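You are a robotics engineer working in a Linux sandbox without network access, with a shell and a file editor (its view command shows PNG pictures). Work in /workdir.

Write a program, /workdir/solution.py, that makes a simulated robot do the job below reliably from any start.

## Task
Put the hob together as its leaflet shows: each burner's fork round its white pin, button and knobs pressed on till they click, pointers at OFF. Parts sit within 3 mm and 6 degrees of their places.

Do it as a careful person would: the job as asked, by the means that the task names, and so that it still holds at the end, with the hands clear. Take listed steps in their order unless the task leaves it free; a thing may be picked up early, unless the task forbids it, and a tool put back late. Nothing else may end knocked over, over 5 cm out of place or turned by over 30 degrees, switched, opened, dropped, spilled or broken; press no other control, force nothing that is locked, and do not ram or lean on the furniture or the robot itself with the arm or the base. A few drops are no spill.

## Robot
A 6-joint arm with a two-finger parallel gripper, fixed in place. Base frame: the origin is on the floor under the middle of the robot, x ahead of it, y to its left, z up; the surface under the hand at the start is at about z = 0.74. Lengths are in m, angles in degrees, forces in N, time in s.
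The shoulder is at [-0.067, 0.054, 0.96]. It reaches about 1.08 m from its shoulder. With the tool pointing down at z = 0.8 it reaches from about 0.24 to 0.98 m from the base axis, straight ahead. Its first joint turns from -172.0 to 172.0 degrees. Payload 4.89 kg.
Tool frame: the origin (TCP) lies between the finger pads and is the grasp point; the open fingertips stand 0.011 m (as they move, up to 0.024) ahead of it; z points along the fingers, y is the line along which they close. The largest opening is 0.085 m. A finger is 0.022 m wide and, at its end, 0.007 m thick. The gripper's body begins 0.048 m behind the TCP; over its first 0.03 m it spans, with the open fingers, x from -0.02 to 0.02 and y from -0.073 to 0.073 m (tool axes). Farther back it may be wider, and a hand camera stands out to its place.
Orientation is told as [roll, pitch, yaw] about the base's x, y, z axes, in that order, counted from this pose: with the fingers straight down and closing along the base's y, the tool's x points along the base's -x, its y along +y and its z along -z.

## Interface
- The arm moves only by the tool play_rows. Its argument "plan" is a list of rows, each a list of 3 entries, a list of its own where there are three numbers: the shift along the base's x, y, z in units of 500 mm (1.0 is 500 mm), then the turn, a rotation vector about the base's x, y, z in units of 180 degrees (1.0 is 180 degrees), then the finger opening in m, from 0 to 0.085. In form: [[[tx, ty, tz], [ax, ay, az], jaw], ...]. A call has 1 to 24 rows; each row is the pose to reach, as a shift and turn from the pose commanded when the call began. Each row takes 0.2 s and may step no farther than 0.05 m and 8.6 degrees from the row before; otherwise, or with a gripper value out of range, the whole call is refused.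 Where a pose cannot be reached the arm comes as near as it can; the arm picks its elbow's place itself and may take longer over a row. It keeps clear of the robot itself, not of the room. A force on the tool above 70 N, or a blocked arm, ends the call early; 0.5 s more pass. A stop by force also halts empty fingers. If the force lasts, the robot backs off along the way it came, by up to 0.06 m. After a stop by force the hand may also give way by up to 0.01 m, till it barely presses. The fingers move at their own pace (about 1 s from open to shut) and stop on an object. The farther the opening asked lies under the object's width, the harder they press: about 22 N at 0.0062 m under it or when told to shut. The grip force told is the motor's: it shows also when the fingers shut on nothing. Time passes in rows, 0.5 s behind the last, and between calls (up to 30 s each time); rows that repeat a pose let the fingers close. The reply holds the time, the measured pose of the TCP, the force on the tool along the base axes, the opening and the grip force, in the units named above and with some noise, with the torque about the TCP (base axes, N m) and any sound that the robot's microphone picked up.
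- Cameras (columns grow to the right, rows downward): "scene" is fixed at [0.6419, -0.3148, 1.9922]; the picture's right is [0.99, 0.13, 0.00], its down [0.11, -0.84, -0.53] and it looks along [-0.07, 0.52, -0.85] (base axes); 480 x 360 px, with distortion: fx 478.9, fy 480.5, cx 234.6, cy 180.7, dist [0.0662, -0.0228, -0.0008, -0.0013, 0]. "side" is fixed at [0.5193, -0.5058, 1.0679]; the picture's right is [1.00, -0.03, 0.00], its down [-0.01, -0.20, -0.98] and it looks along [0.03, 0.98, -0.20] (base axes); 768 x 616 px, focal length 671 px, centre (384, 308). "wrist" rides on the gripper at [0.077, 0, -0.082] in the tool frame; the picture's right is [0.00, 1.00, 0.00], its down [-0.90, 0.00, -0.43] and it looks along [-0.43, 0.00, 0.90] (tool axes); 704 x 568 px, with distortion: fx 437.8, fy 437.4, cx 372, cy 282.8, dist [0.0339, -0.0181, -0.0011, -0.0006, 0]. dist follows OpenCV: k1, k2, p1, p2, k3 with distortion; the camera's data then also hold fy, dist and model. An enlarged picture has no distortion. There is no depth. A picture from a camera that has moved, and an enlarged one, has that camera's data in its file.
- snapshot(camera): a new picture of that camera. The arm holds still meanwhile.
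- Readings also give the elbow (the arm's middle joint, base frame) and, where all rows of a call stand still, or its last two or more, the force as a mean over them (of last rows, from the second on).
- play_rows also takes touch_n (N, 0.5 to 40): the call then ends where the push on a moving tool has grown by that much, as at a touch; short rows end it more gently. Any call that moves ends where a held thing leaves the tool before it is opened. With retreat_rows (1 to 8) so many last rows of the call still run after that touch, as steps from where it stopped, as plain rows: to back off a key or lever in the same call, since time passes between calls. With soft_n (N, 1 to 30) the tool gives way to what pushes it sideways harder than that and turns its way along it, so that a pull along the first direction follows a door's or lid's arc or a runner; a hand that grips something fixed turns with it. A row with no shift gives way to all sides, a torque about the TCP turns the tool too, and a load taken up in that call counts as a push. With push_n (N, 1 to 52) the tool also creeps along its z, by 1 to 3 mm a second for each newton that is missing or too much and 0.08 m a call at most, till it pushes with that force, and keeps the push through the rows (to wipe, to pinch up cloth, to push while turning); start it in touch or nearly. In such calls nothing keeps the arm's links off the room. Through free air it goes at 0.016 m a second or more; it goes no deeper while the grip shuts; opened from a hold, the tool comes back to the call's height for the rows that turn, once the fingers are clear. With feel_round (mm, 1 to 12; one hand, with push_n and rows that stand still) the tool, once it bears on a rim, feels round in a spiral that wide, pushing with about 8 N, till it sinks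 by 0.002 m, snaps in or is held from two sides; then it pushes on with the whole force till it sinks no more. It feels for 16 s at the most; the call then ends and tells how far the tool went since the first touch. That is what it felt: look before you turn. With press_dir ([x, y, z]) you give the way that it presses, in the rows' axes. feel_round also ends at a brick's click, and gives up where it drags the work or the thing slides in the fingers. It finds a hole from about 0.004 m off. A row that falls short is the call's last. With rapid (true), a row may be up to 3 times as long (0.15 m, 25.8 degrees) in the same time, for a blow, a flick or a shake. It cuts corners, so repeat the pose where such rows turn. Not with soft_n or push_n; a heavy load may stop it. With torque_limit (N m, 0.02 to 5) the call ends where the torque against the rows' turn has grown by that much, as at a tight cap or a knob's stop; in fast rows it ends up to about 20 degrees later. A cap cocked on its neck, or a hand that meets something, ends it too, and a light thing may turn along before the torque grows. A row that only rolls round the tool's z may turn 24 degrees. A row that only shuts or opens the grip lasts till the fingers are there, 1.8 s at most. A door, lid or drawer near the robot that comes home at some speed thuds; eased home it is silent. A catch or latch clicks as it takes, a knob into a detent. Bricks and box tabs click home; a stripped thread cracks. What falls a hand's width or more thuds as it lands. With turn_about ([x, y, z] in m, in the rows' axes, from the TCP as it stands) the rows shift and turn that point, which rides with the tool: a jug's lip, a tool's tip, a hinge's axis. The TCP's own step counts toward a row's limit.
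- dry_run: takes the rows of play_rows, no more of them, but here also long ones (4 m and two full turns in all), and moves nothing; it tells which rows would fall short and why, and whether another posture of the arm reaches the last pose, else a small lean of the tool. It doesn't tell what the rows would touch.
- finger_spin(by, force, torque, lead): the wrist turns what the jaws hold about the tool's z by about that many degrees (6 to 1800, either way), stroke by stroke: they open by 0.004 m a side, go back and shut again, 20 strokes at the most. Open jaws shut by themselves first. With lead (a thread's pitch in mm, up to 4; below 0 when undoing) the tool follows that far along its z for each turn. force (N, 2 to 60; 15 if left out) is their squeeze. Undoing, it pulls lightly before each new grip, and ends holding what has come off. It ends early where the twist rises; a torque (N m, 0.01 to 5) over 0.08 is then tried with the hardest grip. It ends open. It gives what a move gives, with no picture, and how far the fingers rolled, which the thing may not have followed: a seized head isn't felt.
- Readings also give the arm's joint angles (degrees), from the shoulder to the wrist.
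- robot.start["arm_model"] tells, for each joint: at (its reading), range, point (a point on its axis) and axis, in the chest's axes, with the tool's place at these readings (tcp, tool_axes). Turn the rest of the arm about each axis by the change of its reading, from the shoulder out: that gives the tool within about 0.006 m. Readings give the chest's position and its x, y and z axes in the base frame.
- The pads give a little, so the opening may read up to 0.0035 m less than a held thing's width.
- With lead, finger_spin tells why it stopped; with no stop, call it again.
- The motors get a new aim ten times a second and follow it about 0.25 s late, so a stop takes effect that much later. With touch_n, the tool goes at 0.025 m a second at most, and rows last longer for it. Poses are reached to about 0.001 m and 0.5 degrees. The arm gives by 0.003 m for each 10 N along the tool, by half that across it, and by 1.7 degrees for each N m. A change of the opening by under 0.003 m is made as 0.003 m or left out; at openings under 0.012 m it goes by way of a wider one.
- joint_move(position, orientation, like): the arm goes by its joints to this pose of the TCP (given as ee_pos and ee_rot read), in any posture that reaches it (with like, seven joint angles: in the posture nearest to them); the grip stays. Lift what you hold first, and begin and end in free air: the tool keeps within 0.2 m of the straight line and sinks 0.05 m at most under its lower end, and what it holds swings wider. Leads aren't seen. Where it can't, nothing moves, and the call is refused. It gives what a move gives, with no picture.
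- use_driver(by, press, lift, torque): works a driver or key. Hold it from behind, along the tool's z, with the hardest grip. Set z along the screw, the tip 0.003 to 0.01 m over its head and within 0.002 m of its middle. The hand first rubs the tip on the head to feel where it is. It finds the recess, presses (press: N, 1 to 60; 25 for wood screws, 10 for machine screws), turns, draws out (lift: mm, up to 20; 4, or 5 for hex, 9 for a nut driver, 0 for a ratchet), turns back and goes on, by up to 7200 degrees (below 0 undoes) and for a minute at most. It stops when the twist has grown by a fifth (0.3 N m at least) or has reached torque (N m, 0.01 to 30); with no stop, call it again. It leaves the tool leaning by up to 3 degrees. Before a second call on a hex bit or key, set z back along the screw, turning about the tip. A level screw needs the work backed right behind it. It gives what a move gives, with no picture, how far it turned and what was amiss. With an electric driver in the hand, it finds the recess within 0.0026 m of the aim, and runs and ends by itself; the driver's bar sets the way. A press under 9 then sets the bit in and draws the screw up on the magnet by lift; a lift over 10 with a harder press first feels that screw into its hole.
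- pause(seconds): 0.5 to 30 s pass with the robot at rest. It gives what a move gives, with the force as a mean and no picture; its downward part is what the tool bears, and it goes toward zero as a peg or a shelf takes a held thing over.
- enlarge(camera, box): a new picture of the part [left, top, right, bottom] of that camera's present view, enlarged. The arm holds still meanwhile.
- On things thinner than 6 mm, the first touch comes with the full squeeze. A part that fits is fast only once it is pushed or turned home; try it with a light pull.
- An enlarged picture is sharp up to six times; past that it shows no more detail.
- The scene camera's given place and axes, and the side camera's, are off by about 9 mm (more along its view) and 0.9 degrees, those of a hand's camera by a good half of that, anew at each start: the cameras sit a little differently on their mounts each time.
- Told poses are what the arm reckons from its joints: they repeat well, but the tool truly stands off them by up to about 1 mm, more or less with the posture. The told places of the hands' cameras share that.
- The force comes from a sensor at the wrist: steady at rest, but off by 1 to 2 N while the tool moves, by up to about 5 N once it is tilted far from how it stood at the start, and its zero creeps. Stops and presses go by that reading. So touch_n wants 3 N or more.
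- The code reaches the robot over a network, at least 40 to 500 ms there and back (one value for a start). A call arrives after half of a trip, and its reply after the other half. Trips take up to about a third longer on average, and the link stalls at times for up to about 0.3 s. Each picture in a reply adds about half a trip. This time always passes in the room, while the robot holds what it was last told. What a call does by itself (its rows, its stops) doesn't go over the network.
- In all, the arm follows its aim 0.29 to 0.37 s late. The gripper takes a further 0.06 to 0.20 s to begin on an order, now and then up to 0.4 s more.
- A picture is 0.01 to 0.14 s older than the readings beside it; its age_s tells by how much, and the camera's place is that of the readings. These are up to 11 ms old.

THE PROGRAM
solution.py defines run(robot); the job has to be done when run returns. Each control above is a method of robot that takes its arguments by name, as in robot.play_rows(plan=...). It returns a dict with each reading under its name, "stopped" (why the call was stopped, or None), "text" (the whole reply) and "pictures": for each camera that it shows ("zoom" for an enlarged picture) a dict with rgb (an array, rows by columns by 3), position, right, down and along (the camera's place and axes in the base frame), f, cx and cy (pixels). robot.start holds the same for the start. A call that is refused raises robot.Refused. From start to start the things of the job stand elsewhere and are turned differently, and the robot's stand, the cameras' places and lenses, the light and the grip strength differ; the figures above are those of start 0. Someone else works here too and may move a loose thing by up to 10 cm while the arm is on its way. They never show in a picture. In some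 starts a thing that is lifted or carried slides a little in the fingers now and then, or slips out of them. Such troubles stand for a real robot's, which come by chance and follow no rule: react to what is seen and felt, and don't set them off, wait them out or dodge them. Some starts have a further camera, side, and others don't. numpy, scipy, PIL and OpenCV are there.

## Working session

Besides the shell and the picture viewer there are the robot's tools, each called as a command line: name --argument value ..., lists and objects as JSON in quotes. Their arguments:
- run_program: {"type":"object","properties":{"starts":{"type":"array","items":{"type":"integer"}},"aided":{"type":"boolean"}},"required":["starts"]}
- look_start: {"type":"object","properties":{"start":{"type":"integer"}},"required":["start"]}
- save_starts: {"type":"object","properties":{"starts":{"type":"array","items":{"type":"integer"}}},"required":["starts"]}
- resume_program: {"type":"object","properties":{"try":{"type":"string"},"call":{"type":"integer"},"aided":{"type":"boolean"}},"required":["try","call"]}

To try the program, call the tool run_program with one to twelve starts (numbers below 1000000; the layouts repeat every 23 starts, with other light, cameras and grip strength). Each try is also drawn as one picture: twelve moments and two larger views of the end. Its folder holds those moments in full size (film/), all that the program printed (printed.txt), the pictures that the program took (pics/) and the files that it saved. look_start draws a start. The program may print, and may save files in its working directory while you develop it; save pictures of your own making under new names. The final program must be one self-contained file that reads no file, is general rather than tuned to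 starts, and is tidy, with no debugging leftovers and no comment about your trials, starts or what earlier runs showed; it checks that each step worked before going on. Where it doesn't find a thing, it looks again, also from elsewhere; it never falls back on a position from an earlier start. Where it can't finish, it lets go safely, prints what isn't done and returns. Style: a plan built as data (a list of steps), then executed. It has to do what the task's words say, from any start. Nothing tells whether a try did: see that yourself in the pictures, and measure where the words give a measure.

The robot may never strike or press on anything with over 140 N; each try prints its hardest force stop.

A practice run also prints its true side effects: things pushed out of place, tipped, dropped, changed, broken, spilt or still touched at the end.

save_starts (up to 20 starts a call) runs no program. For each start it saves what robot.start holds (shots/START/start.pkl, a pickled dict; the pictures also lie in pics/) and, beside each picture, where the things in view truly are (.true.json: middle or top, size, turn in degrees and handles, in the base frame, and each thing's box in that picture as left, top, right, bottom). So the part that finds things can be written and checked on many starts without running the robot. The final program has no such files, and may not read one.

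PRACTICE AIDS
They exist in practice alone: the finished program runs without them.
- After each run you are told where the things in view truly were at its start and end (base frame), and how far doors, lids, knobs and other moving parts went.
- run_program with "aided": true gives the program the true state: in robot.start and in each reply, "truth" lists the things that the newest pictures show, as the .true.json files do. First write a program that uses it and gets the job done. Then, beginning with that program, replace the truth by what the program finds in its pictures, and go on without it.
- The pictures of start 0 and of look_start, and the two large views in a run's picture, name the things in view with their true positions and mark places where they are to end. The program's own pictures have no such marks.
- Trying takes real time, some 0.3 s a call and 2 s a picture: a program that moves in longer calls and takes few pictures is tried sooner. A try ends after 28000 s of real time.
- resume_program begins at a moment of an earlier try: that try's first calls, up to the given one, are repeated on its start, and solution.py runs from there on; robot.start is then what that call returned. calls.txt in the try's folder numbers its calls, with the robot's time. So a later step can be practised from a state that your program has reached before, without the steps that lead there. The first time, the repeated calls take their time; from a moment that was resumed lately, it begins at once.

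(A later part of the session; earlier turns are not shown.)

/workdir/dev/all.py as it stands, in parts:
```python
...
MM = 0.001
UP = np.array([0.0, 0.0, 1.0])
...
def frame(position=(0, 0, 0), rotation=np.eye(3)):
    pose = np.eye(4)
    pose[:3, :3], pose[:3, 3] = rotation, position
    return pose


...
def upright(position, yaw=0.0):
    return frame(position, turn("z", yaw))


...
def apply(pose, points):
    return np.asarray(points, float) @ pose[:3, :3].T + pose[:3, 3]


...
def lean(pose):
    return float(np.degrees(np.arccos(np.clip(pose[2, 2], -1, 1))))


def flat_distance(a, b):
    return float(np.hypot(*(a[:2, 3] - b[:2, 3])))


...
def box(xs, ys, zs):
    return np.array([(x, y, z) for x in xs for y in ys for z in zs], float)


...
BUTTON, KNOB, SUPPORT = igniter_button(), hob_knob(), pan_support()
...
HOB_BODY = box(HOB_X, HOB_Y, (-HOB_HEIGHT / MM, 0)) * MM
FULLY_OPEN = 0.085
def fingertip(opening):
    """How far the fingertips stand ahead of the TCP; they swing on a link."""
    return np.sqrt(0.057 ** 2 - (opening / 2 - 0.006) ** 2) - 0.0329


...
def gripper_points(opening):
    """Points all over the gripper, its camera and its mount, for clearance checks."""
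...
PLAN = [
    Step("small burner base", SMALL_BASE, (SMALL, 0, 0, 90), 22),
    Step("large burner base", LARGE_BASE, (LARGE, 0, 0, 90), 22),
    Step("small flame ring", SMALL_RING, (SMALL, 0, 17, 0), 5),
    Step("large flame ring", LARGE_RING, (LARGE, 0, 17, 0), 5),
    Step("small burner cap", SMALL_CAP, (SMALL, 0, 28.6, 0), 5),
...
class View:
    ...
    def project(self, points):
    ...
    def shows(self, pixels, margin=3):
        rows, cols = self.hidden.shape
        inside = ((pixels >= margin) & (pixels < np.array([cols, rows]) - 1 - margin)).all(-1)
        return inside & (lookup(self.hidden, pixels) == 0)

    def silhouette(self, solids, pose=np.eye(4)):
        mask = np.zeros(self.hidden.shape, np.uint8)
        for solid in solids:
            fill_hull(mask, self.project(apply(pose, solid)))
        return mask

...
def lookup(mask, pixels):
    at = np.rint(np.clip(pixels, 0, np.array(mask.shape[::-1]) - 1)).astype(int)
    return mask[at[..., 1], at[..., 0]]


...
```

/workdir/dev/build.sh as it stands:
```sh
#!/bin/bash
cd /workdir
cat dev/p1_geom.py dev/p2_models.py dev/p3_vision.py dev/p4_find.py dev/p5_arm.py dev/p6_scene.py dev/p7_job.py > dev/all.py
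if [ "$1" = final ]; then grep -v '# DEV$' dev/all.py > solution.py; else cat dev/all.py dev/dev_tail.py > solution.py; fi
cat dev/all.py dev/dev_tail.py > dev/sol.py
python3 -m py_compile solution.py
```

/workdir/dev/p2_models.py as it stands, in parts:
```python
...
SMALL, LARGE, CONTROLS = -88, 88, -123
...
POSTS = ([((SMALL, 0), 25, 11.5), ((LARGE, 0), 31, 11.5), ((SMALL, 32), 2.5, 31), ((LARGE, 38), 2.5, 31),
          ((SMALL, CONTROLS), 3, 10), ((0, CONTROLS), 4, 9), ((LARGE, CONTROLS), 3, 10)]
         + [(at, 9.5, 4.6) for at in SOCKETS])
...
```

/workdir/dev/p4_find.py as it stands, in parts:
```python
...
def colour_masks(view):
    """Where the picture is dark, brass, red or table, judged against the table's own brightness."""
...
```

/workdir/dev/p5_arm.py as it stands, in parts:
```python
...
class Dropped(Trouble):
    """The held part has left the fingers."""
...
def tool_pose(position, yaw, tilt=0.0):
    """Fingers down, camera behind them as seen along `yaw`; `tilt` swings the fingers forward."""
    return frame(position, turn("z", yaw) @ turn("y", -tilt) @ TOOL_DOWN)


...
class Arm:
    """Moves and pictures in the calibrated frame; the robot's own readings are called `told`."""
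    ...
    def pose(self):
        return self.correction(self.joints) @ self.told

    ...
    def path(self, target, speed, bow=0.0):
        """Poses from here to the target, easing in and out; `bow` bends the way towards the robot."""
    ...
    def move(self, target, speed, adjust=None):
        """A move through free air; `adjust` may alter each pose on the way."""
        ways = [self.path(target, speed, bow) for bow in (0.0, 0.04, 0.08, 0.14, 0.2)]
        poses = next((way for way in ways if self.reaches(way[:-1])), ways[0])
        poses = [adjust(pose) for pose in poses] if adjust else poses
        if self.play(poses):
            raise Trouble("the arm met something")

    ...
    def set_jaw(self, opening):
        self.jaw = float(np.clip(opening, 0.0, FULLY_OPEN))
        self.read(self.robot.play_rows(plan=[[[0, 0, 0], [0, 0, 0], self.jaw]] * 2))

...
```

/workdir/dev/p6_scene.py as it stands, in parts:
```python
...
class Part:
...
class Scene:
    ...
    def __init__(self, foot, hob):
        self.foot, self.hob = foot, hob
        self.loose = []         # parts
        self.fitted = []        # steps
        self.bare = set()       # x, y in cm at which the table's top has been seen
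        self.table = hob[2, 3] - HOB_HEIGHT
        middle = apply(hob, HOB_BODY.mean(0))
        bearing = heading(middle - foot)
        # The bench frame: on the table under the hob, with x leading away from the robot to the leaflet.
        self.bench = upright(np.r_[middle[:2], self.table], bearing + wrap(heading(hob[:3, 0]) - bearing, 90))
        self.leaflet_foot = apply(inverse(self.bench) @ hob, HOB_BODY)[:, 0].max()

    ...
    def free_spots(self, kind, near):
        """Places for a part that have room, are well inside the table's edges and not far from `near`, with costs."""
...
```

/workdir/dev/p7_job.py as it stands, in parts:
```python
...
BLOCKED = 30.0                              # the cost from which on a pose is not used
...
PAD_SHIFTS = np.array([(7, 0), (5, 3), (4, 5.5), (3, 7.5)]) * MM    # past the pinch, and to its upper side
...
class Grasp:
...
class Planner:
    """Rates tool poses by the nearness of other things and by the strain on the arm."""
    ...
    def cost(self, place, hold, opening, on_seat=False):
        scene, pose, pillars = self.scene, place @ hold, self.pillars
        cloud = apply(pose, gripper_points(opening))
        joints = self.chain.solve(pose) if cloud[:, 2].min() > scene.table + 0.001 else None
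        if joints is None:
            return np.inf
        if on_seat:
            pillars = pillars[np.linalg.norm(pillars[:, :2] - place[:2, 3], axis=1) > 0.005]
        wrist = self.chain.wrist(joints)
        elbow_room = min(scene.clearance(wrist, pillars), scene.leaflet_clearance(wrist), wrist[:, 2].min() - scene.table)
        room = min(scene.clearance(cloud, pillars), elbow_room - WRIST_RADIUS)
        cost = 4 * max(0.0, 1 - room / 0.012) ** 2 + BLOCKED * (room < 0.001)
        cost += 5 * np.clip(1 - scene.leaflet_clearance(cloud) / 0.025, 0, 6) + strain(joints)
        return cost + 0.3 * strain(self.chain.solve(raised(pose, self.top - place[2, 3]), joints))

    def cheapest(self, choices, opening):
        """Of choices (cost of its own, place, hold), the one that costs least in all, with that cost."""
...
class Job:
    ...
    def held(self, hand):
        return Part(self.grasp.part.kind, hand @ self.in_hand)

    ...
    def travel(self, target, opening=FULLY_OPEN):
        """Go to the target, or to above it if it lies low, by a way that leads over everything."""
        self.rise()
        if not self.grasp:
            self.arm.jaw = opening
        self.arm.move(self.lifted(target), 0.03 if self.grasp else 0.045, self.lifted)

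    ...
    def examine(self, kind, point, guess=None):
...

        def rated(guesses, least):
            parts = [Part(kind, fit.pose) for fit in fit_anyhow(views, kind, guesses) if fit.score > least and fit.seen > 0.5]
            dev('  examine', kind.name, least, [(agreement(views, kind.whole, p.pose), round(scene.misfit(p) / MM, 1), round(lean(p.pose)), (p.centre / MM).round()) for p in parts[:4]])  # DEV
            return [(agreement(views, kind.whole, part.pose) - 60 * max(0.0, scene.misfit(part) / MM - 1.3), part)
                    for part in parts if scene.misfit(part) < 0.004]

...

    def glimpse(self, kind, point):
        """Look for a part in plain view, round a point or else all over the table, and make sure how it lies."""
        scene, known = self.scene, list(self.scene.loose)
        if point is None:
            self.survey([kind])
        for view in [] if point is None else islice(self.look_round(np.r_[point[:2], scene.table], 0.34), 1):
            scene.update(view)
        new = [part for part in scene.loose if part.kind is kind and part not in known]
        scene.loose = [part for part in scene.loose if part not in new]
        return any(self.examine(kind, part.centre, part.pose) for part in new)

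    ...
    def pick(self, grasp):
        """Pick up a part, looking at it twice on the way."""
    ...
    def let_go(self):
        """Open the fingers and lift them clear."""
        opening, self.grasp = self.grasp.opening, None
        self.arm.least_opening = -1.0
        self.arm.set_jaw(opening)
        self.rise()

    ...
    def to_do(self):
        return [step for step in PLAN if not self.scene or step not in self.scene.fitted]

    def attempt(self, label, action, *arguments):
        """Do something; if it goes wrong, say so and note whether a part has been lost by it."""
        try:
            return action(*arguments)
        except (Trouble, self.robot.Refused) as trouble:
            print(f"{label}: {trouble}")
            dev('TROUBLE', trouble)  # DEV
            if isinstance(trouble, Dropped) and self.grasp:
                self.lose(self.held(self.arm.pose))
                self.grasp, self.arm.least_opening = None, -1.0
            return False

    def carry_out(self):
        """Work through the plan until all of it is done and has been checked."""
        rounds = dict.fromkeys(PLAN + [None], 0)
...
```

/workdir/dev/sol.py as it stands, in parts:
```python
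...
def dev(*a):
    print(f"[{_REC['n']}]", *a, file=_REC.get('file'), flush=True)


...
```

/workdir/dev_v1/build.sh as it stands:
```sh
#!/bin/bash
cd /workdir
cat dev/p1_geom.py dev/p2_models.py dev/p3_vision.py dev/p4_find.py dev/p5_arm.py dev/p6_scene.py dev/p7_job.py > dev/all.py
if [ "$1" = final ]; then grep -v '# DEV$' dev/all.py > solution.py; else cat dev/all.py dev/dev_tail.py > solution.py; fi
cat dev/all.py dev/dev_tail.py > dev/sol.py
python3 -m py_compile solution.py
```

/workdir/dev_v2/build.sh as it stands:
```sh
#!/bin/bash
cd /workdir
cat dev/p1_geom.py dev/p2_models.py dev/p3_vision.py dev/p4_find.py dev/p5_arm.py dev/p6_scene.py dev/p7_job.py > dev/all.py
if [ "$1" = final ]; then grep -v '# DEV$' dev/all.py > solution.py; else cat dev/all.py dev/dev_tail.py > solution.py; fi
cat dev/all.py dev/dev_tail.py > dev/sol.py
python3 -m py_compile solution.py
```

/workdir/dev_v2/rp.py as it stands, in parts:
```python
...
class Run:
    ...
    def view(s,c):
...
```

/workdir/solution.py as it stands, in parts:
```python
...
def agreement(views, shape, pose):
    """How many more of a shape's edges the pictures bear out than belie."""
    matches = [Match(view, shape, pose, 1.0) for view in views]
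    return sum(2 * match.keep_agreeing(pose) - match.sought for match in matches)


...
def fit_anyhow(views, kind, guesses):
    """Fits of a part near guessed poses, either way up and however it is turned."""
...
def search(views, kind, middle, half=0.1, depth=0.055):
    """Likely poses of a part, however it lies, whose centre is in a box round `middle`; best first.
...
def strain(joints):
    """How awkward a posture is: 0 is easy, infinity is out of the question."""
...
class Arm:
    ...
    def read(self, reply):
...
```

View /tmp/c14.png

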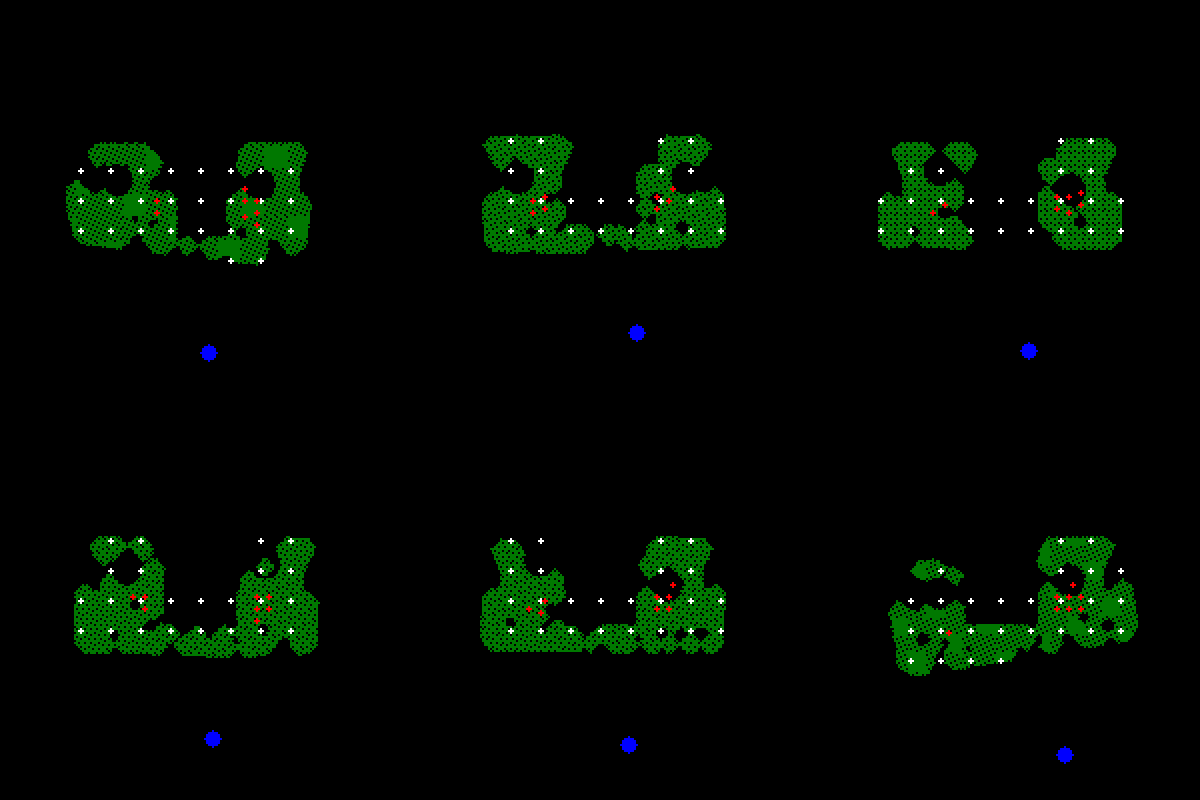

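```bash
cd /workdir; grep -E "survey" runs/012_start14/log.txt; python3 dev/rp.py 12 14 $(grep -E "survey" runs/012_start14/log.txt | head -3 | sed 's/\[\([0-9]*\)\].*/\1/')
```

```text
[21] survey -0.03 -0.35 missing ['small burner base', 'large burner base', 'small flame ring', 'small burner cap', 'igniter button', 'knob', 'pan support']
[23] survey -0.13 0 missing ['large burner base', 'small flame ring', 'knob', 'pan support']
[25] survey -0.03 0.35 missing []
```

View /tmp/a.png

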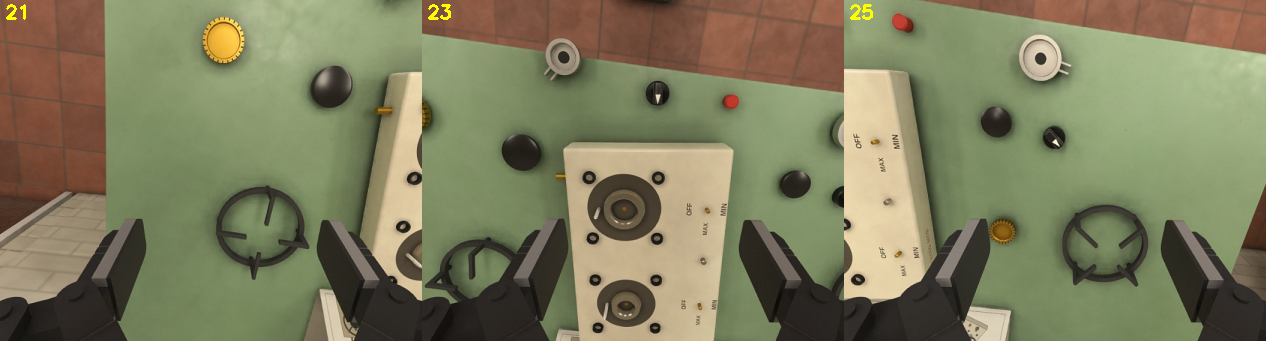

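```bash
cd /workdir; cat > /tmp/l.py <<'E'
import sys; sys.path.insert(0,'/workdir/dev')
from rp import *
r=Run(12,14); vs=[r.view(c) for c in r.files if c<24]; ms=[colour_masks(v)['brass'] for v in vs]
P=box(np.arange(60,175,2),np.arange(86,130,2),np.arange(-54,0,2))*MM; W=apply(r.hob,P); yes=np.zeros(len(P)); no=np.zeros(len(P))
for v,m in zip(vs,ms):
    px=v.project(W); ok=v.shows(px)&(lookup(v.silhouette([HOB_BODY],r.hob),px)==0); b=lookup(m,px); yes+=ok&b; no+=ok&~b
k=(yes>=3)&(no<=0); print(len(vs),k.sum(),P[k].min(0)/MM,P[k].max(0)/MM,P[k].mean(0)/MM)
E
python3 /tmp/l.py
cat > dev/x_flip.py <<'E'


_advance = Job.advance
_TUMBLED = set()


def _tumble(job, part, rng):
    arm, scene, kind = job.arm, job.scene, part.kind
    grip = kind.grips[-1]; planner = Planner(scene, arm.chain, part)
    ch = [(0.6 * k + (46 - t) / 8, part.pose, tool_pose(UP * grip.bearing, y, t) @ frame((-aside, 0, past - fingertip(grip.width))))
          for y in ((0, 20, -20, 180, 160, 200) if len(grip.yaws) == 14 else range(0, 360, 15)) for t in (46, 42, 35) for k, (past, aside) in enumerate(PAD_SHIFTS)]
    cost, _, hold = planner.cheapest(ch, grip.width + 0.012)
    dev('TUMBLE', kind.name, round(cost, 1))
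    if cost >= BLOCKED: return
    job.pick(Grasp(part, cost, grip, grip.width + 0.012, hold))
    tilt, extra = [(-72, 0.004), (-80, 0.03), (-88, 0.06), (-48, 0.0)][rng.integers(4)]
    hand = tool_pose((0, 0, 0), 0, tilt); pose = hand @ job.in_hand
    h = max(-apply(pose, kind.points)[:, 2].min(), 0.004 - apply(hand, gripper_points(0.05))[:, 2].min()) + extra
    hold = frame(UP * h - apply(pose, kind.centre) * (1, 1, 0)) @ hand
    cost, place, hold = Planner(scene, arm.chain).cheapest([(c, upright(at, y), hold) for c, at in scene.free_spots(kind, part.centre) for y in range(0, 360, 15)], 0.05)
    if cost >= BLOCKED: return
    job.travel(place @ hold); arm.move(place @ hold, 0.012)
    dev('  release', tilt, extra, round(lean(job.held(arm.pose).pose)), place[:3, 3], round(cost, 1))
    job.lost.append((kind, place[:3, 3]))
    job.let_go()


def _adv(job, step):
    if job.scene and step and step not in _TUMBLED and step.kind is not SUPPORT and not job.lost and not job.grasp:
        _TUMBLED.add(step)
        rng = np.random.default_rng(int(abs(job.scene.hob[0, 3]) * 1e6) + PLAN.index(step))
        parts = sorted((p for p in job.scene.loose if p.kind is step.kind), key=lambda p: flat_distance(p.pose, step.place(job.scene.hob)))
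        if parts: _tumble(job, parts[0], rng)
        return False
    return _advance(job, step)


Job.advance = _adv
E
cat > dev/x_drop.py <<'E'


_pick, _play = Job.pick, Arm.play
_F = {'rows': None, 'done': {}, 'rng': None}


def _pick2(job, grasp):
    _F['rng'] = _F['rng'] or np.random.default_rng(int(abs(job.scene.hob[0, 3]) * 1e6))
    _F['rows'] = None
    n = _F['done'].get(job.to_do()[0], 0) if job.to_do() else 1
    _pick(job, grasp)
    if n == 0 and _F['rng'].random() < 0.6:
        _F['rows'] = int(_F['rng'].integers(1, 22))
    if job.to_do(): _F['done'][job.to_do()[0]] = n + 1


def _play2(arm, poses, **options):
    if _F['rows'] is not None and arm.least_opening > 0:
        if options or _F['rows'] < len(poses):
            k, _F['rows'] = (0 if options else _F['rows']), None
            if k > 2: _play(arm, poses[:k - 2])
            arm.jaw = min(FULLY_OPEN, arm.opening + 0.02)
            dev('DROP at', arm.pose[:3, 3] / MM)
            if options: arm.set_jaw(arm.jaw)
            else: _play(arm, poses[max(0, k - 2):k + 2])
            raise Dropped("injected")
        _F['rows'] -= len(poses)
    return _play(arm, poses, **options)


Job.pick, Arm.play = _pick2, _play2
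E
```

```text
11 236 [126.  88. -50.] [142. 104. -14.] [130.14  95.54 -25.63]
```

```bash
cd /workdir; python3 - <<'E'
p='dev/p2_models.py'; s=open(p).read()
s=s.replace('''((LARGE, CONTROLS), 3, 10)]''','''((LARGE, CONTROLS), 3, 10),
          ((130, 90), 6, -18), ((130, 101), 6, -18)]''')
open(p,'w').write(s)
E
dev/build.sh; cat dev/x_flip.py >> solution.py
```

```text
(no output)
```

run_program --starts '[15,21]'

```text
start 15: the program ran to its end; ended at 1097 s after 565 calls; force stops 0; side effects: none; picture: runs/017_start15/film.png
truly, at the start (base frame, m): tabletop hob middle [0.432, 0.589, 0.783], turned -47.0 degrees; small burner base middle [0.522, 0.322, 0.751], turned 117.0 degrees; small flame ring middle [0.251, 0.78, 0.748], turned -54.0 degrees; small burner cap middle [0.071, 0.738, 0.747], turned -179.0 degrees; pan support middle [0.217, 0.956, 0.766], turned 99.0 degrees; large burner base middle [0.259, 0.472, 0.751], turned -13.0 degrees; large flame ring middle [0.605, 0.191, 0.748], turned -132.0 degrees; large burner cap middle [0.622, 0.379, 0.747], turned 15.0 degrees; pan support middle [0.787, 0.337, 0.766], turned -152.0 degrees; hob knob middle [0.167, 0.64, 0.753], turned 75.0 degrees; hob knob middle [0.414, 0.347, 0.753], turned -45.0 degrees; igniter button middle [0.321, 0.383, 0.748], turned -151.0 degrees
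truly, at the end (base frame, m): tabletop hob middle [0.432, 0.589, 0.783], turned -47.0 degrees; small burner base middle [0.396, 0.676, 0.806], turned -47.0 degrees; small flame ring middle [0.391, 0.67, 0.82], turned -91.0 degrees; small burner cap middle [0.391, 0.67, 0.83], turned 117.0 degrees; pan support middle [0.39, 0.67, 0.821], turned 133.0 degrees; large burner base middle [0.515, 0.546, 0.806], turned -48.0 degrees; large flame ring middle [0.51, 0.541, 0.82], turned -69.0 degrees; large burner cap middle [0.51, 0.541, 0.83], turned 127.0 degrees; pan support middle [0.51, 0.541, 0.821], turned -137.0 degrees; hob knob middle [0.42, 0.458, 0.809], turned -47.0 degrees; hob knob middle [0.301, 0.587, 0.809], turned -48.0 degrees; igniter button middle [0.36, 0.522, 0.804], turned -84.0 degrees; hob leaflet middle [0.676, 0.709, 0.873], turned -45.0 degrees
small burner base: the part is no longer as it was
large burner base: the part left the fingers
large flame ring: the part left the fingers
The hob is assembled.
real 553 cpu 121

start 21: the program ran to its end; ended at 1205 s after 607 calls; force stops 0; side effects: none; picture: runs/017_start21/film.png
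truly, at the start (base frame, m): tabletop hob middle [0.488, 0.645, 0.783], turned -138.0 degrees; small burner base middle [0.506, 0.249, 0.751], turned -85.0 degrees; small flame ring middle [0.159, 0.69, 0.748], turned 120.0 degrees; small burner cap middle [0.284, 0.525, 0.747], turned -123.0 degrees; pan support middle [0.31, 0.808, 0.766], turned -143.0 degrees; large burner base middle [0.07, 0.829, 0.751], turned -107.0 degrees; large flame ring middle [0.685, 0.229, 0.748], turned -161.0 degrees; large burner cap middle [0.595, 0.412, 0.747], turned -10.0 degrees; pan support middle [0.828, 0.341, 0.766], turned 11.0 degrees; hob knob middle [0.211, 0.576, 0.753], turned -88.0 degrees; hob knob middle [0.441, 0.351, 0.753], turned -68.0 degrees; igniter button middle [0.396, 0.385, 0.748], turned -2.0 degrees
truly, at the end (base frame, m): tabletop hob middle [0.488, 0.645, 0.783], turned -138.0 degrees; small burner base middle [0.575, 0.68, 0.806], turned -139.0 degrees; small flame ring middle [0.571, 0.685, 0.82], turned -80.0 degrees; small burner cap middle [0.571, 0.685, 0.83], turned -84.0 degrees; pan support middle [0.57, 0.685, 0.821], turned -138.0 degrees; large burner base middle [0.444, 0.562, 0.806], turned -138.0 degrees; large flame ring middle [0.439, 0.568, 0.82], turned -85.0 degrees; large burner cap middle [0.44, 0.567, 0.83], turned 73.0 degrees; pan support middle [0.44, 0.567, 0.821], turned 132.0 degrees; hob knob middle [0.488, 0.777, 0.809], turned -138.0 degrees; hob knob middle [0.357, 0.659, 0.809], turned -138.0 degrees; igniter button middle [0.423, 0.718, 0.804], turned -92.0 degrees; hob leaflet middle [0.743, 0.823, 0.873], turned -45.0 degrees
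small burner cap: the part is no longer as it was
The hob is assembled.
real 630 cpu 162
```

```bash
cd /workdir; for s in 15 21; do grep -E "TUMBLE|release|examine|aside|TROUBLE|pick|close|!" runs/017_start$s/log.txt | sed 's/array//g; s/np.float64//g' | cut -c1-170 | awk '!/close 0\.9|close 1\.0/' ; echo; done | head -170
```

```text
[25] TUMBLE small burner base 0.0
[25]  pick small burner base [527.8  325.69 740.2 ] lean 0 yaw 48 tilt 46 open 0.057999999999999996 cost 0.05
[29]   close 0.83 1.0 d(-0.3 -0.4 0.0 | 0.0 -0.2 -0.0)
[35]   release -88 0.06 134 [0.53 0.32 0.74] 0.9
[47]   examine small burner base 0.7 [(502, (0.4), 0, ([498., 325., 751.])), (291, (8.5), 180, ([498., 325., 760.]))]
[47]  pick small burner base [498.02 324.71 739.95] lean 0 yaw -17 tilt 0 open 0.057999999999999996 cost 1.42
[51]   close 0.0 1.0 d(0.0 0.0 0.0 | 0.0 0.0 0.0)
[51] TROUBLE the part is no longer as it was
[61]   examine small burner base 0.7 [(447, (0.3), 0, ([451., 253., 751.])), (283, (8.6), 180, ([451., 253., 760.]))]
[61]  pick small burner base [451.26 252.67 739.99] lean 0 yaw -11 tilt 0 open 0.057999999999999996 cost 1.37
[81] TUMBLE large burner base 0.7
[81]  pick large burner base [256.94 464.72 740.31] lean 0 yaw -262 tilt 42 open 0.07 cost 0.7
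[85]   close 0.8 1.0 d(0.7 0.0 -0.3 | -0.1 0.0 -0.3)
[88]     ! 166.0 None stopped in row 5: the held thing left the tool; th [0.2584, 0.4566, 0.8288] 0.0292
[88] TROUBLE the part left the fingers
[98]   examine large burner base 0.7 [(534, (0.2), 0, ([256., 464., 751.])), (300, (8.8), 180, ([256., 464., 760.]))]
[98]  pick large burner base [256.15 463.63 740.25] lean 0 yaw 75 tilt 0 open 0.07 cost 0.03
[117] TUMBLE small flame ring 0.7
[117]  pick small flame ring [250.14 780.29 740.21] lean 0 yaw 31 tilt 46 open 0.055999999999999994 cost 0.67
[122]   close 0.77 1.0 d(-0.1 -0.5 -0.3 | -0.1 0.2 -0.3)
[127]   release -48 0.0 94 [0.16 0.8  0.74] 0.3
[139]   examine small flame ring 0.7 [(467, (0.4), 0, ([121., 797., 748.])), (330, (4.3), 180, ([121., 797., 753.]))]
[139]  pick small flame ring [120.93 796.76 740.01] lean 0 yaw 73 tilt 0 open 0.055999999999999994 cost 0.0
[158] TUMBLE large flame ring 0.6
[158]  pick large flame ring [605.51 191.83 739.86] lean 0 yaw 3 tilt 46 open 0.068 cost 0.6
[163]   close 0.81 1.0 d(-0.6 -0.5 -0.3 | -0.1 0.1 0.1)
[169]   release -72 0.004 119 [0.64 0.26 0.74] 0.2
[181]   examine large flame ring 0.52 [(514, (5.3), 1, ([658., 244., 743.])), (464, (0.5), 180, ([658., 244., 748.])), (512, (5.3), 1, ([658., 244., 743.])), (122, (12.4)
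[181]  pick large flame ring [657.88 243.65 755.89] lean 180 yaw 11 tilt 135 open 0.068 cost 15.71
[185]   close 0.76 1.0 d(0.3 -0.2 -0.3 | 0.1 0.2 -0.2)
[188]  aside large flame ring [639.66 263.09 768.75] lean 67 hand 68
[189]     ! 371.6 thud stopped in row 19: the held thing left the tool; t [0.651, 0.2496, 0.8845] 0.0188
[189] TROUBLE the part left the fingers
[198]   examine large flame ring 0.7 [(510, (0.3), 0, ([684., 235., 748.])), (364, (4.4), 180, ([684., 235., 753.]))]
[198]  pick large flame ring [683.83 234.79 740.1 ] lean 0 yaw 12 tilt 0 open 0.068 cost 0.0
[217] TUMBLE small burner cap 1.2
[217]  pick small burner cap [ 70.41 738.23 740.06] lean 0 yaw 75 tilt 46 open 0.057999999999999996 cost 1.2
[221]   close 0.72 1.0 d(0.4 0.8 0.1 | 0.1 -0.1 0.3)
[227]   release -88 0.06 134 [0.64 0.26 0.74] 1.5
[228]     ! 445.6 thud None [0.6521, 0.2495, 0.8575] 0.0576
[239]   examine small burner cap 0.7 [(245, (0.1), 1, ([724., 180., 747.]))]
[239]  pick small burner cap [723.79 179.73 740.47] lean 1 yaw 9 tilt 0 open 0.057999999999999996 cost 0.0
[259] TUMBLE large burner cap 1.2
[259]  pick large burner cap [621.87 379.71 739.83] lean 0 yaw 28 tilt 46 open 0.07 cost 1.2
[264]   close 0.65 1.0 d(0.4 -0.8 0.2 | 0.1 -0.2 -0.2)
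[270]   release -72 0.004 118 [0.57 0.34 0.74] 0.2
[282]   examine large burner cap 0.7 [(338, (3.6), 1, ([578., 320., 744.])), (423, (1.2), 179, ([578., 320., 746.]))]
[282]  pick large burner cap [578.06 320.48 752.48] lean 179 yaw 20 tilt 135 open 0.07 cost 15.84
[286]   close 0.87 1.0 d(0.5 -0.1 -0.2 | 0.7 -1.0 0.1)
[289]  aside large burner cap [585.16 321.66 769.88] lean 67 hand 68
[305]   examine large burner cap 0.7 [(288, (0.1), 1, ([606., 311., 747.]))]
[305]  pick large burner cap [605.45 311.37 740.67] lean 1 yaw 16 tilt 0 open 0.07 cost 0.0
[324] TUMBLE igniter button 1.4
[324]  pick igniter button [320.93 383.58 739.99] lean 0 yaw -2 tilt 46 open 0.032 cost 1.35
[335]   release -80 0.03 126 [0.54 0.34 0.74] 0.5
[347]   examine igniter button 0.7 [(125, (1.2), 1, ([551., 334., 750.])), (159, (1.0), 178, ([551., 334., 748.]))]
[347]  pick igniter button [551.34 333.27 756.57] lean 178 yaw 42 tilt 135 open 0.032 cost 13.2
[351]   close 0.81 1.0 d(0.8 0.2 -0.3 | -1.0 -0.2 -0.1)
[354]  aside igniter button [543.26 337.31 762.6 ] lean 71 hand 64
[370]   examine igniter button 0.52 [(107, (0.9), 89, ([539., 338., 749.])), (59, (0.5), 93, ([539., 338., 750.])), (18, (0.6), 97, ([539., 338., 750.])), (14, (4.4), 64,
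[370]  pick igniter button [546.17 334.42 749.35] lean 89 yaw -29 tilt 70 open 0.032 cost 4.4
[377]  aside igniter button [543.26 337.31 760.15] lean 6 hand 64
[392]   examine igniter button 0.7 [(120, (0.9), 2, ([546., 336., 748.]))]
[392]  pick igniter button [545.72 336.36 739.78] lean 2 yaw 20 tilt 0 open 0.032 cost 1.67
[406]     ! 799.0 snap stopped in row 6: the force on the tool changed by [0.3606, 0.5222, 0.8232] 0.02
[411] TUMBLE knob 1.2
[411]  pick knob [166.41 639.84 740.17] lean 0 yaw 74 tilt 46 open 0.047 cost 1.2
[421]   release -72 0.004 118 [0.54 0.34 0.74] 1.0
[433]   examine knob 0.52 [(160, (0.2), 124, ([546., 323., 753.])), (27, (0.4), 107, ([544., 324., 756.]))]
[433]  pick knob [535.33 327.43 760.51] lean 124 yaw -24 tilt 65 open 0.047 cost 5.91
[440]  aside knob [612.41 292.37 762.39] lean 17 hand 48
[454]   examine knob 0.7 [(124, (18.1), 180, ([612., 293., 736.])), (280, (1.0), 0, ([612., 293., 753.]))]
[454]  pick knob [413.76 346.24 740.33] lean 0 yaw 46 tilt 0 open 0.0247 cost 0.03
[458]   close 0.89 0.92 d(-0.3 -0.0 0.2 | -0.2 0.2 0.3)
[469]     ! 928.8 snap stopped in row 4: the force on the tool changed by [0.2992, 0.5851, 0.8365] 0.0128
[474] TUMBLE knob 1.8
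[474]  pick knob [612.01 293.34 739.41] lean 0 yaw 14 tilt 46 open 0.047 cost 1.8
[479]   close 0.78 1.0 d(-0.7 -0.2 0.4 | -0.1 0.0 0.9)
[485]   release -80 0.03 126 [0.61 0.29 0.74] 0.0
[497]   examine knob 0.7 [(275, (1.0), 1, ([554., 284., 753.]))]
[497]  pick knob [553.62 284.23 739.59] lean 1 yaw -239 tilt 0 open 0.0247 cost 0.64
[502]   close 0.88 0.92 d(-0.1 -0.1 -0.0 | -0.1 0.0 0.0)
[514]     ! 1012.6 snap stopped in row 5: the force on the tool changed by [0.419, 0.4568, 0.8354] 0.0128
[519]  pick pan support [216.85 956.29 739.74] lean 0 yaw 54 tilt 14 open 0.0176 cost 1.15
[523]   close 0.86 0.88 d(0.0 -0.1 0.1 | 0.0 -0.1 -0.2)
[538]  pick pan support [787.19 337.78 739.77] lean 0 yaw -17 tilt 0 open 0.0176 cost 0.14

[34] TUMBLE small burner base 0.0
[34]  pick small burner base [498.54 248.68 739.6 ] lean 0 yaw 4 tilt 46 open 0.057999999999999996 cost 0.01
[38]   close 0.7 1.0 d(0.3 -0.3 -0.2 | 0.1 0.0 -0.2)
[44]   release -72 0.004 118 [0.6  0.31 0.74] 1.3
[56]   examine small burner base 0.52 [(362, (0.4), 180, ([604., 277., 750.])), (239, (9.5), 1, ([604., 277., 741.])), (28, (12.7), 3, ([685., 228., 738.]))]
[56]  pick small burner base [603.62 277.09 760.68] lean 180 yaw -65 tilt 140 open 0.057999999999999996 cost 16.09
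[60]   close 0.5 1.0 d(0.3 -0.2 -0.4 | -0.3 0.0 -0.9)
[63]  aside small burner base [671.66 500.5  762.21] lean 76 hand 64
[78]   examine small burner base 0.7 [(416, (0.2), 0, ([684., 462., 750.])), (285, (8.7), 180, ([684., 462., 759.]))]
[78]  pick small burner base [683.61 461.97 739.28] lean 0 yaw 83 tilt 0 open 0.057999999999999996 cost 0.63
[97] TUMBLE large burner base 0.3
[97]  pick large burner base [ 63.21 830.67 739.43] lean 0 yaw -218 tilt 46 open 0.07 cost 0.27
[102]   close 0.87 1.0 d(-0.4 0.2 -0.2 | -0.0 0.0 0.9)
[105]  aside large burner base [124.03 842.41 750.9 ] lean 2 hand 44
[119]   examine large burner base 0.7 [(479, (0.4), 0, ([124., 842., 750.])), (299, (8.5), 180, ([124., 842., 759.]))]
[119]  pick large burner base [124.36 842.16 739.18] lean 0 yaw -256 tilt 0 open 0.07 cost 0.49
[138] TUMBLE small flame ring 0.6
[138]  pick small flame ring [158.68 689.39 739.16] lean 0 yaw 77 tilt 46 open 0.055999999999999994 cost 0.6
[142]   close 0.78 1.0 d(-0.2 -0.2 0.2 | -0.1 0.1 0.4)
[148]   release -48 0.0 94 [0.15 0.81 0.74] 0.5
[160]   examine small flame ring 0.7 [(471, (0.6), 0, ([191., 800., 747.])), (318, (4.2), 180, ([191., 799., 752.]))]
[160]  pick small flame ring [191.14 799.55 738.98] lean 0 yaw 29 tilt 0 open 0.055999999999999994 cost 0.3
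[179] TUMBLE large flame ring 0.6
[179]  pick large flame ring [685.58 228.25 739.06] lean 0 yaw 15 tilt 46 open 0.068 cost 0.6
[183]   close 0.78 1.0 d(-0.6 0.0 0.3 | -0.1 0.1 -0.0)
[189]   release -88 0.06 134 [0.67 0.29 0.74] 0.1
[190]     ! 388.1 thud None [0.6816, 0.274, 0.8583] 0.068
[201]   examine large flame ring 0.52 [(470, (5.1), 0, ([705., 240., 743.])), (455, (0.5), 180, ([705., 240., 747.])), (474, (5.1), 0, ([705., 240., 743.])), (474, (5.1),
[201]  pick large flame ring [704.94 240.36 755.1 ] lean 180 yaw 9 tilt 135 open 0.068 cost 15.7
[205]   close 0.76 1.0 d(0.5 0.1 0.1 | 0.1 0.5 -0.2)
[208]  aside large flame ring [674.05 287.91 768.12] lean 67 hand 68
[224]   examine large flame ring 0.7 [(492, (0.1), 0, ([683., 267., 747.])), (356, (4.6), 180, ([683., 267., 752.]))]
[224]  pick large flame ring [682.53 266.76 739.45] lean 0 yaw 11 tilt 0 open 0.068 cost 0.1
[243] TUMBLE small burner cap 1.2
[243]  pick small burner cap [283.03 524.25 739.35] lean 0 yaw 46 tilt 46 open 0.057999999999999996 cost 1.2
[247]   close 0.38 1.0 d(0.5 0.1 -0.1 | 0.0 0.0 -0.1)
[247] TROUBLE the part is no longer as it was
[257]   examine small burner cap 0.7 [(213, (0.0), 1, ([284., 525., 746.]))]
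[257]  pick small burner cap [283.73 525.01 739.7 ] lean 1 yaw 48 tilt 0 open 0.057999999999999996 cost 0.13
[276] TUMBLE large burner cap 1.2
[276]  pick large burner cap [596.13 413.18 739.28] lean 0 yaw 4 tilt 46 open 0.07 cost 1.23
[281]   close 0.74 1.0 d(-0.6 -1.1 0.4 | 0.1 -0.3 -0.3)
[287]   release -80 0.03 125 [0.6  0.41 0.74] 0.0
[299]   examine large burner cap 0.7 [(328, (3.4), 1, ([631., 365., 743.])), (372, (1.0), 179, ([631., 365., 745.]))]
[299]  pick large burner cap [630.81 365.41 751.93] lean 179 yaw 21 tilt 135 open 0.07 cost 15.83
[303]   close 0.89 1.0 d(0.1 0.0 0.0 | 0.7 -1.3 0.0)
[306]  aside large burner cap [595.58 405.57 769.59] lean 67 hand 68
[322]   examine large burner cap 0.7 [(294, (0.2), 1, ([617., 394., 747.]))]
[322]  pick large burner cap [617.02 393.55 739.93] lean 1 yaw 27 tilt 0 open 0.07 cost 0.1
[341] TUMBLE igniter button 1.2
[341]  pick igniter button [395.48 385.39 739.25] lean 0 yaw 14 tilt 46 open 0.032 cost 1.23
[352]   release -88 0.06 134 [0.55 0.42 0.74] 0.3
[353]     ! 705.1 thud None [0.568, 0.408, 0.8581] 0.032
[364]   examine igniter button 0.7 [(128, (0.7), 3, ([603., 386., 748.]))]
[364]  pick igniter button [602.85 386.69 739.25] lean 3 yaw 30 tilt 0 open 0.032 cost 1.67
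[379]     ! 750.8 snap stopped in row 5: the force on the tool changed by [0.423, 0.7179, 0.8231] 0.0195
[384] TUMBLE knob 1.2
[384]  pick knob [211.32 575.37 739.62] lean 0 yaw 62 tilt 46 open 0.047 cost 1.2
[388]   close 0.82 1.0 d(-0.8 -0.3 -0.1 | -0.0 0.0 -1.4)
[394]   release -80 0.03 126 [0.55 0.42 0.74] 0.8
[406]   examine knob 0.52 []
[427]   examine knob 0.7 []
[427]   examine knob 0.52 [(138, (0.5), 124, ([634., 563., 752.])), (114, (0.5), 124, ([634., 563., 752.]))]
[427]  pick knob [627.7  553.79 759.3 ] lean 124 yaw -131 tilt 110 open 0.047 cost 13.95
[431]   close 0.84 1.0 d(-1.7 -1.1 -0.9 | -0.7 0.7 -0.8)
[434]  aside knob [570.47 463.61 761.6 ] lean 46 hand 64
[450]   examine knob 0.7 [(128, (18.3), 179, ([580., 451., 735.])), (284, (1.0), 1, ([580., 451., 752.]))]
[450]  pick knob [579.95 450.48 738.67] lean 1 yaw 29 tilt 0 open 0.0247 cost 0.72
[454]   close 0.86 0.92 d(-0.5 -0.2 0.0 | -0.1 0.1 -0.0)
[466]     ! 935.0 snap stopped in row 5: the force on the tool changed by [0.4879, 0.7768, 0.8325] 0.0131
[472] TUMBLE knob 1.2
[472]  pick knob [440.22 350.87 739.27] lean 0 yaw 21 tilt 46 open 0.047 cost 1.2
[477]   close 0.8 1.0 d(-0.4 -0.5 0.2 | -0.0 0.0 0.2)
[483]   release -80 0.03 126 [0.55 0.42 0.74] 0.3
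[495]   examine knob 0.52 [(170, (0.1), 180, ([580., 421., 753.])), (40, (0.0), 144, ([583., 425., 755.])), (20, (1.2), 150, ([583., 423., 755.])), (22, (3.9), 144, ([582
[495]  pick knob [579.84 421.12 767.05] lean 180 yaw 33 tilt 130 open 0.047 cost 12.28
[499]   close 0.7 1.0 d(-0.8 -0.4 -0.2 | -0.4 0.1 -1.6)
[502]  aside knob [607.36 362.42 761.1 ] lean 66 hand 64
[518]   examine knob 0.52 [(165, (0.5), 91, ([593., 371., 756.])), (161, (0.5), 91, ([593., 371., 756.]))]
[518]  pick knob [600.63 360.26 756.68] lean 91 yaw -54 tilt 60 open 0.047 cost 2.82
[522]   close 0.85 1.0 d(0.1 0.3 0.6 | -1.6 -0.4 0.3)
[525]  aside knob [594.02 377.33 762.79] lean 0 hand 60
[540]   examine knob 0.7 [(260, (1.1), 0, ([596., 376., 752.])), (100, (18.4), 178, ([596., 376., 735.]))]
```

```bash
cd /workdir; python3 - <<'E'
p='dev/p7_job.py'; s=open(p).read()
old=s[s.index('        def rated(guesses'):s.index('    def glimpse')]
s=s.replace(old,'''        def likeliest(guesses, least, most_misfit):
            """The best of the poses near the guesses, if it is good enough."""
            rated = []
            for fit in fit_anyhow(views, kind, guesses):
                misfit = scene.misfit(Part(kind, fit.pose)) / MM
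                if fit.seen > 0.5 and misfit < 5:
                    rated.append((agreement(views, kind.whole, fit.pose) - 60 * max(0.0, misfit - 1.3), misfit, fit))
            dev('  examine', kind.name, least, [(round(a), round(float(m), 1), round(f.score, 2), round(lean(f.pose)), (apply(f.pose, kind.centre) / MM).round().tolist()) for a, m, f in sorted(rated, key=lambda e: -e[0])[:3]])  # DEV
            _, misfit, fit = max(rated, key=lambda entry: entry[0], default=(0, np.inf, None))
            return Part(kind, fit.pose) if misfit < most_misfit and fit.score > least else None

        part = (guess is not None and likeliest([guess], 0.7, 2)) or likeliest(search(views, kind, middle), 0.55, 4)
        if part:
            scene.loose.append(part)
        return bool(part)

''')
s=s.replace('''        return cost + 0.3 * strain(''','''        cost += 2 * sum(flat_distance(pose, other) < 0.02 and np.abs(pose - other)[:3, :3].max() < 0.3
                        for other in scene.failures)
        return cost + 0.3 * strain(''')
s=s.replace('''                self.grasp, self.arm.least_opening = None, -1.0
            return False
''','''                self.grasp, self.arm.least_opening = None, -1.0
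            elif self.scene:
                self.scene.failures.append(self.arm.pose)
            return False
''')
open(p,'w').write(s)
p='dev/p6_scene.py'; s=open(p).read()
s=s.replace('''        self.bare = set() ''','''        self.failures = []      # poses of the tool in which something went wrong
        self.bare = set() ''')
open(p,'w').write(s)
E
dev/build.sh; cat dev/x_drop.py >> solution.py
cat > dev/chk.py <<'E'
import sys,glob,os
for d in sorted(glob.glob(f'/workdir/runs/{int(sys.argv[1]):03d}_start*')): print(d, os.listdir(d))
E
python3 dev/chk.py 17
```

```text
/workdir/runs/017_start15 ['log.txt', 'film', 'calls.txt', 'solution.py', 'rec.pkl', 'printed.txt', 'pics', 'film.png']
/workdir/runs/017_start21 ['log.txt', 'film', 'calls.txt', 'solution.py', 'rec.pkl', 'printed.txt', 'pics', 'film.png']
```

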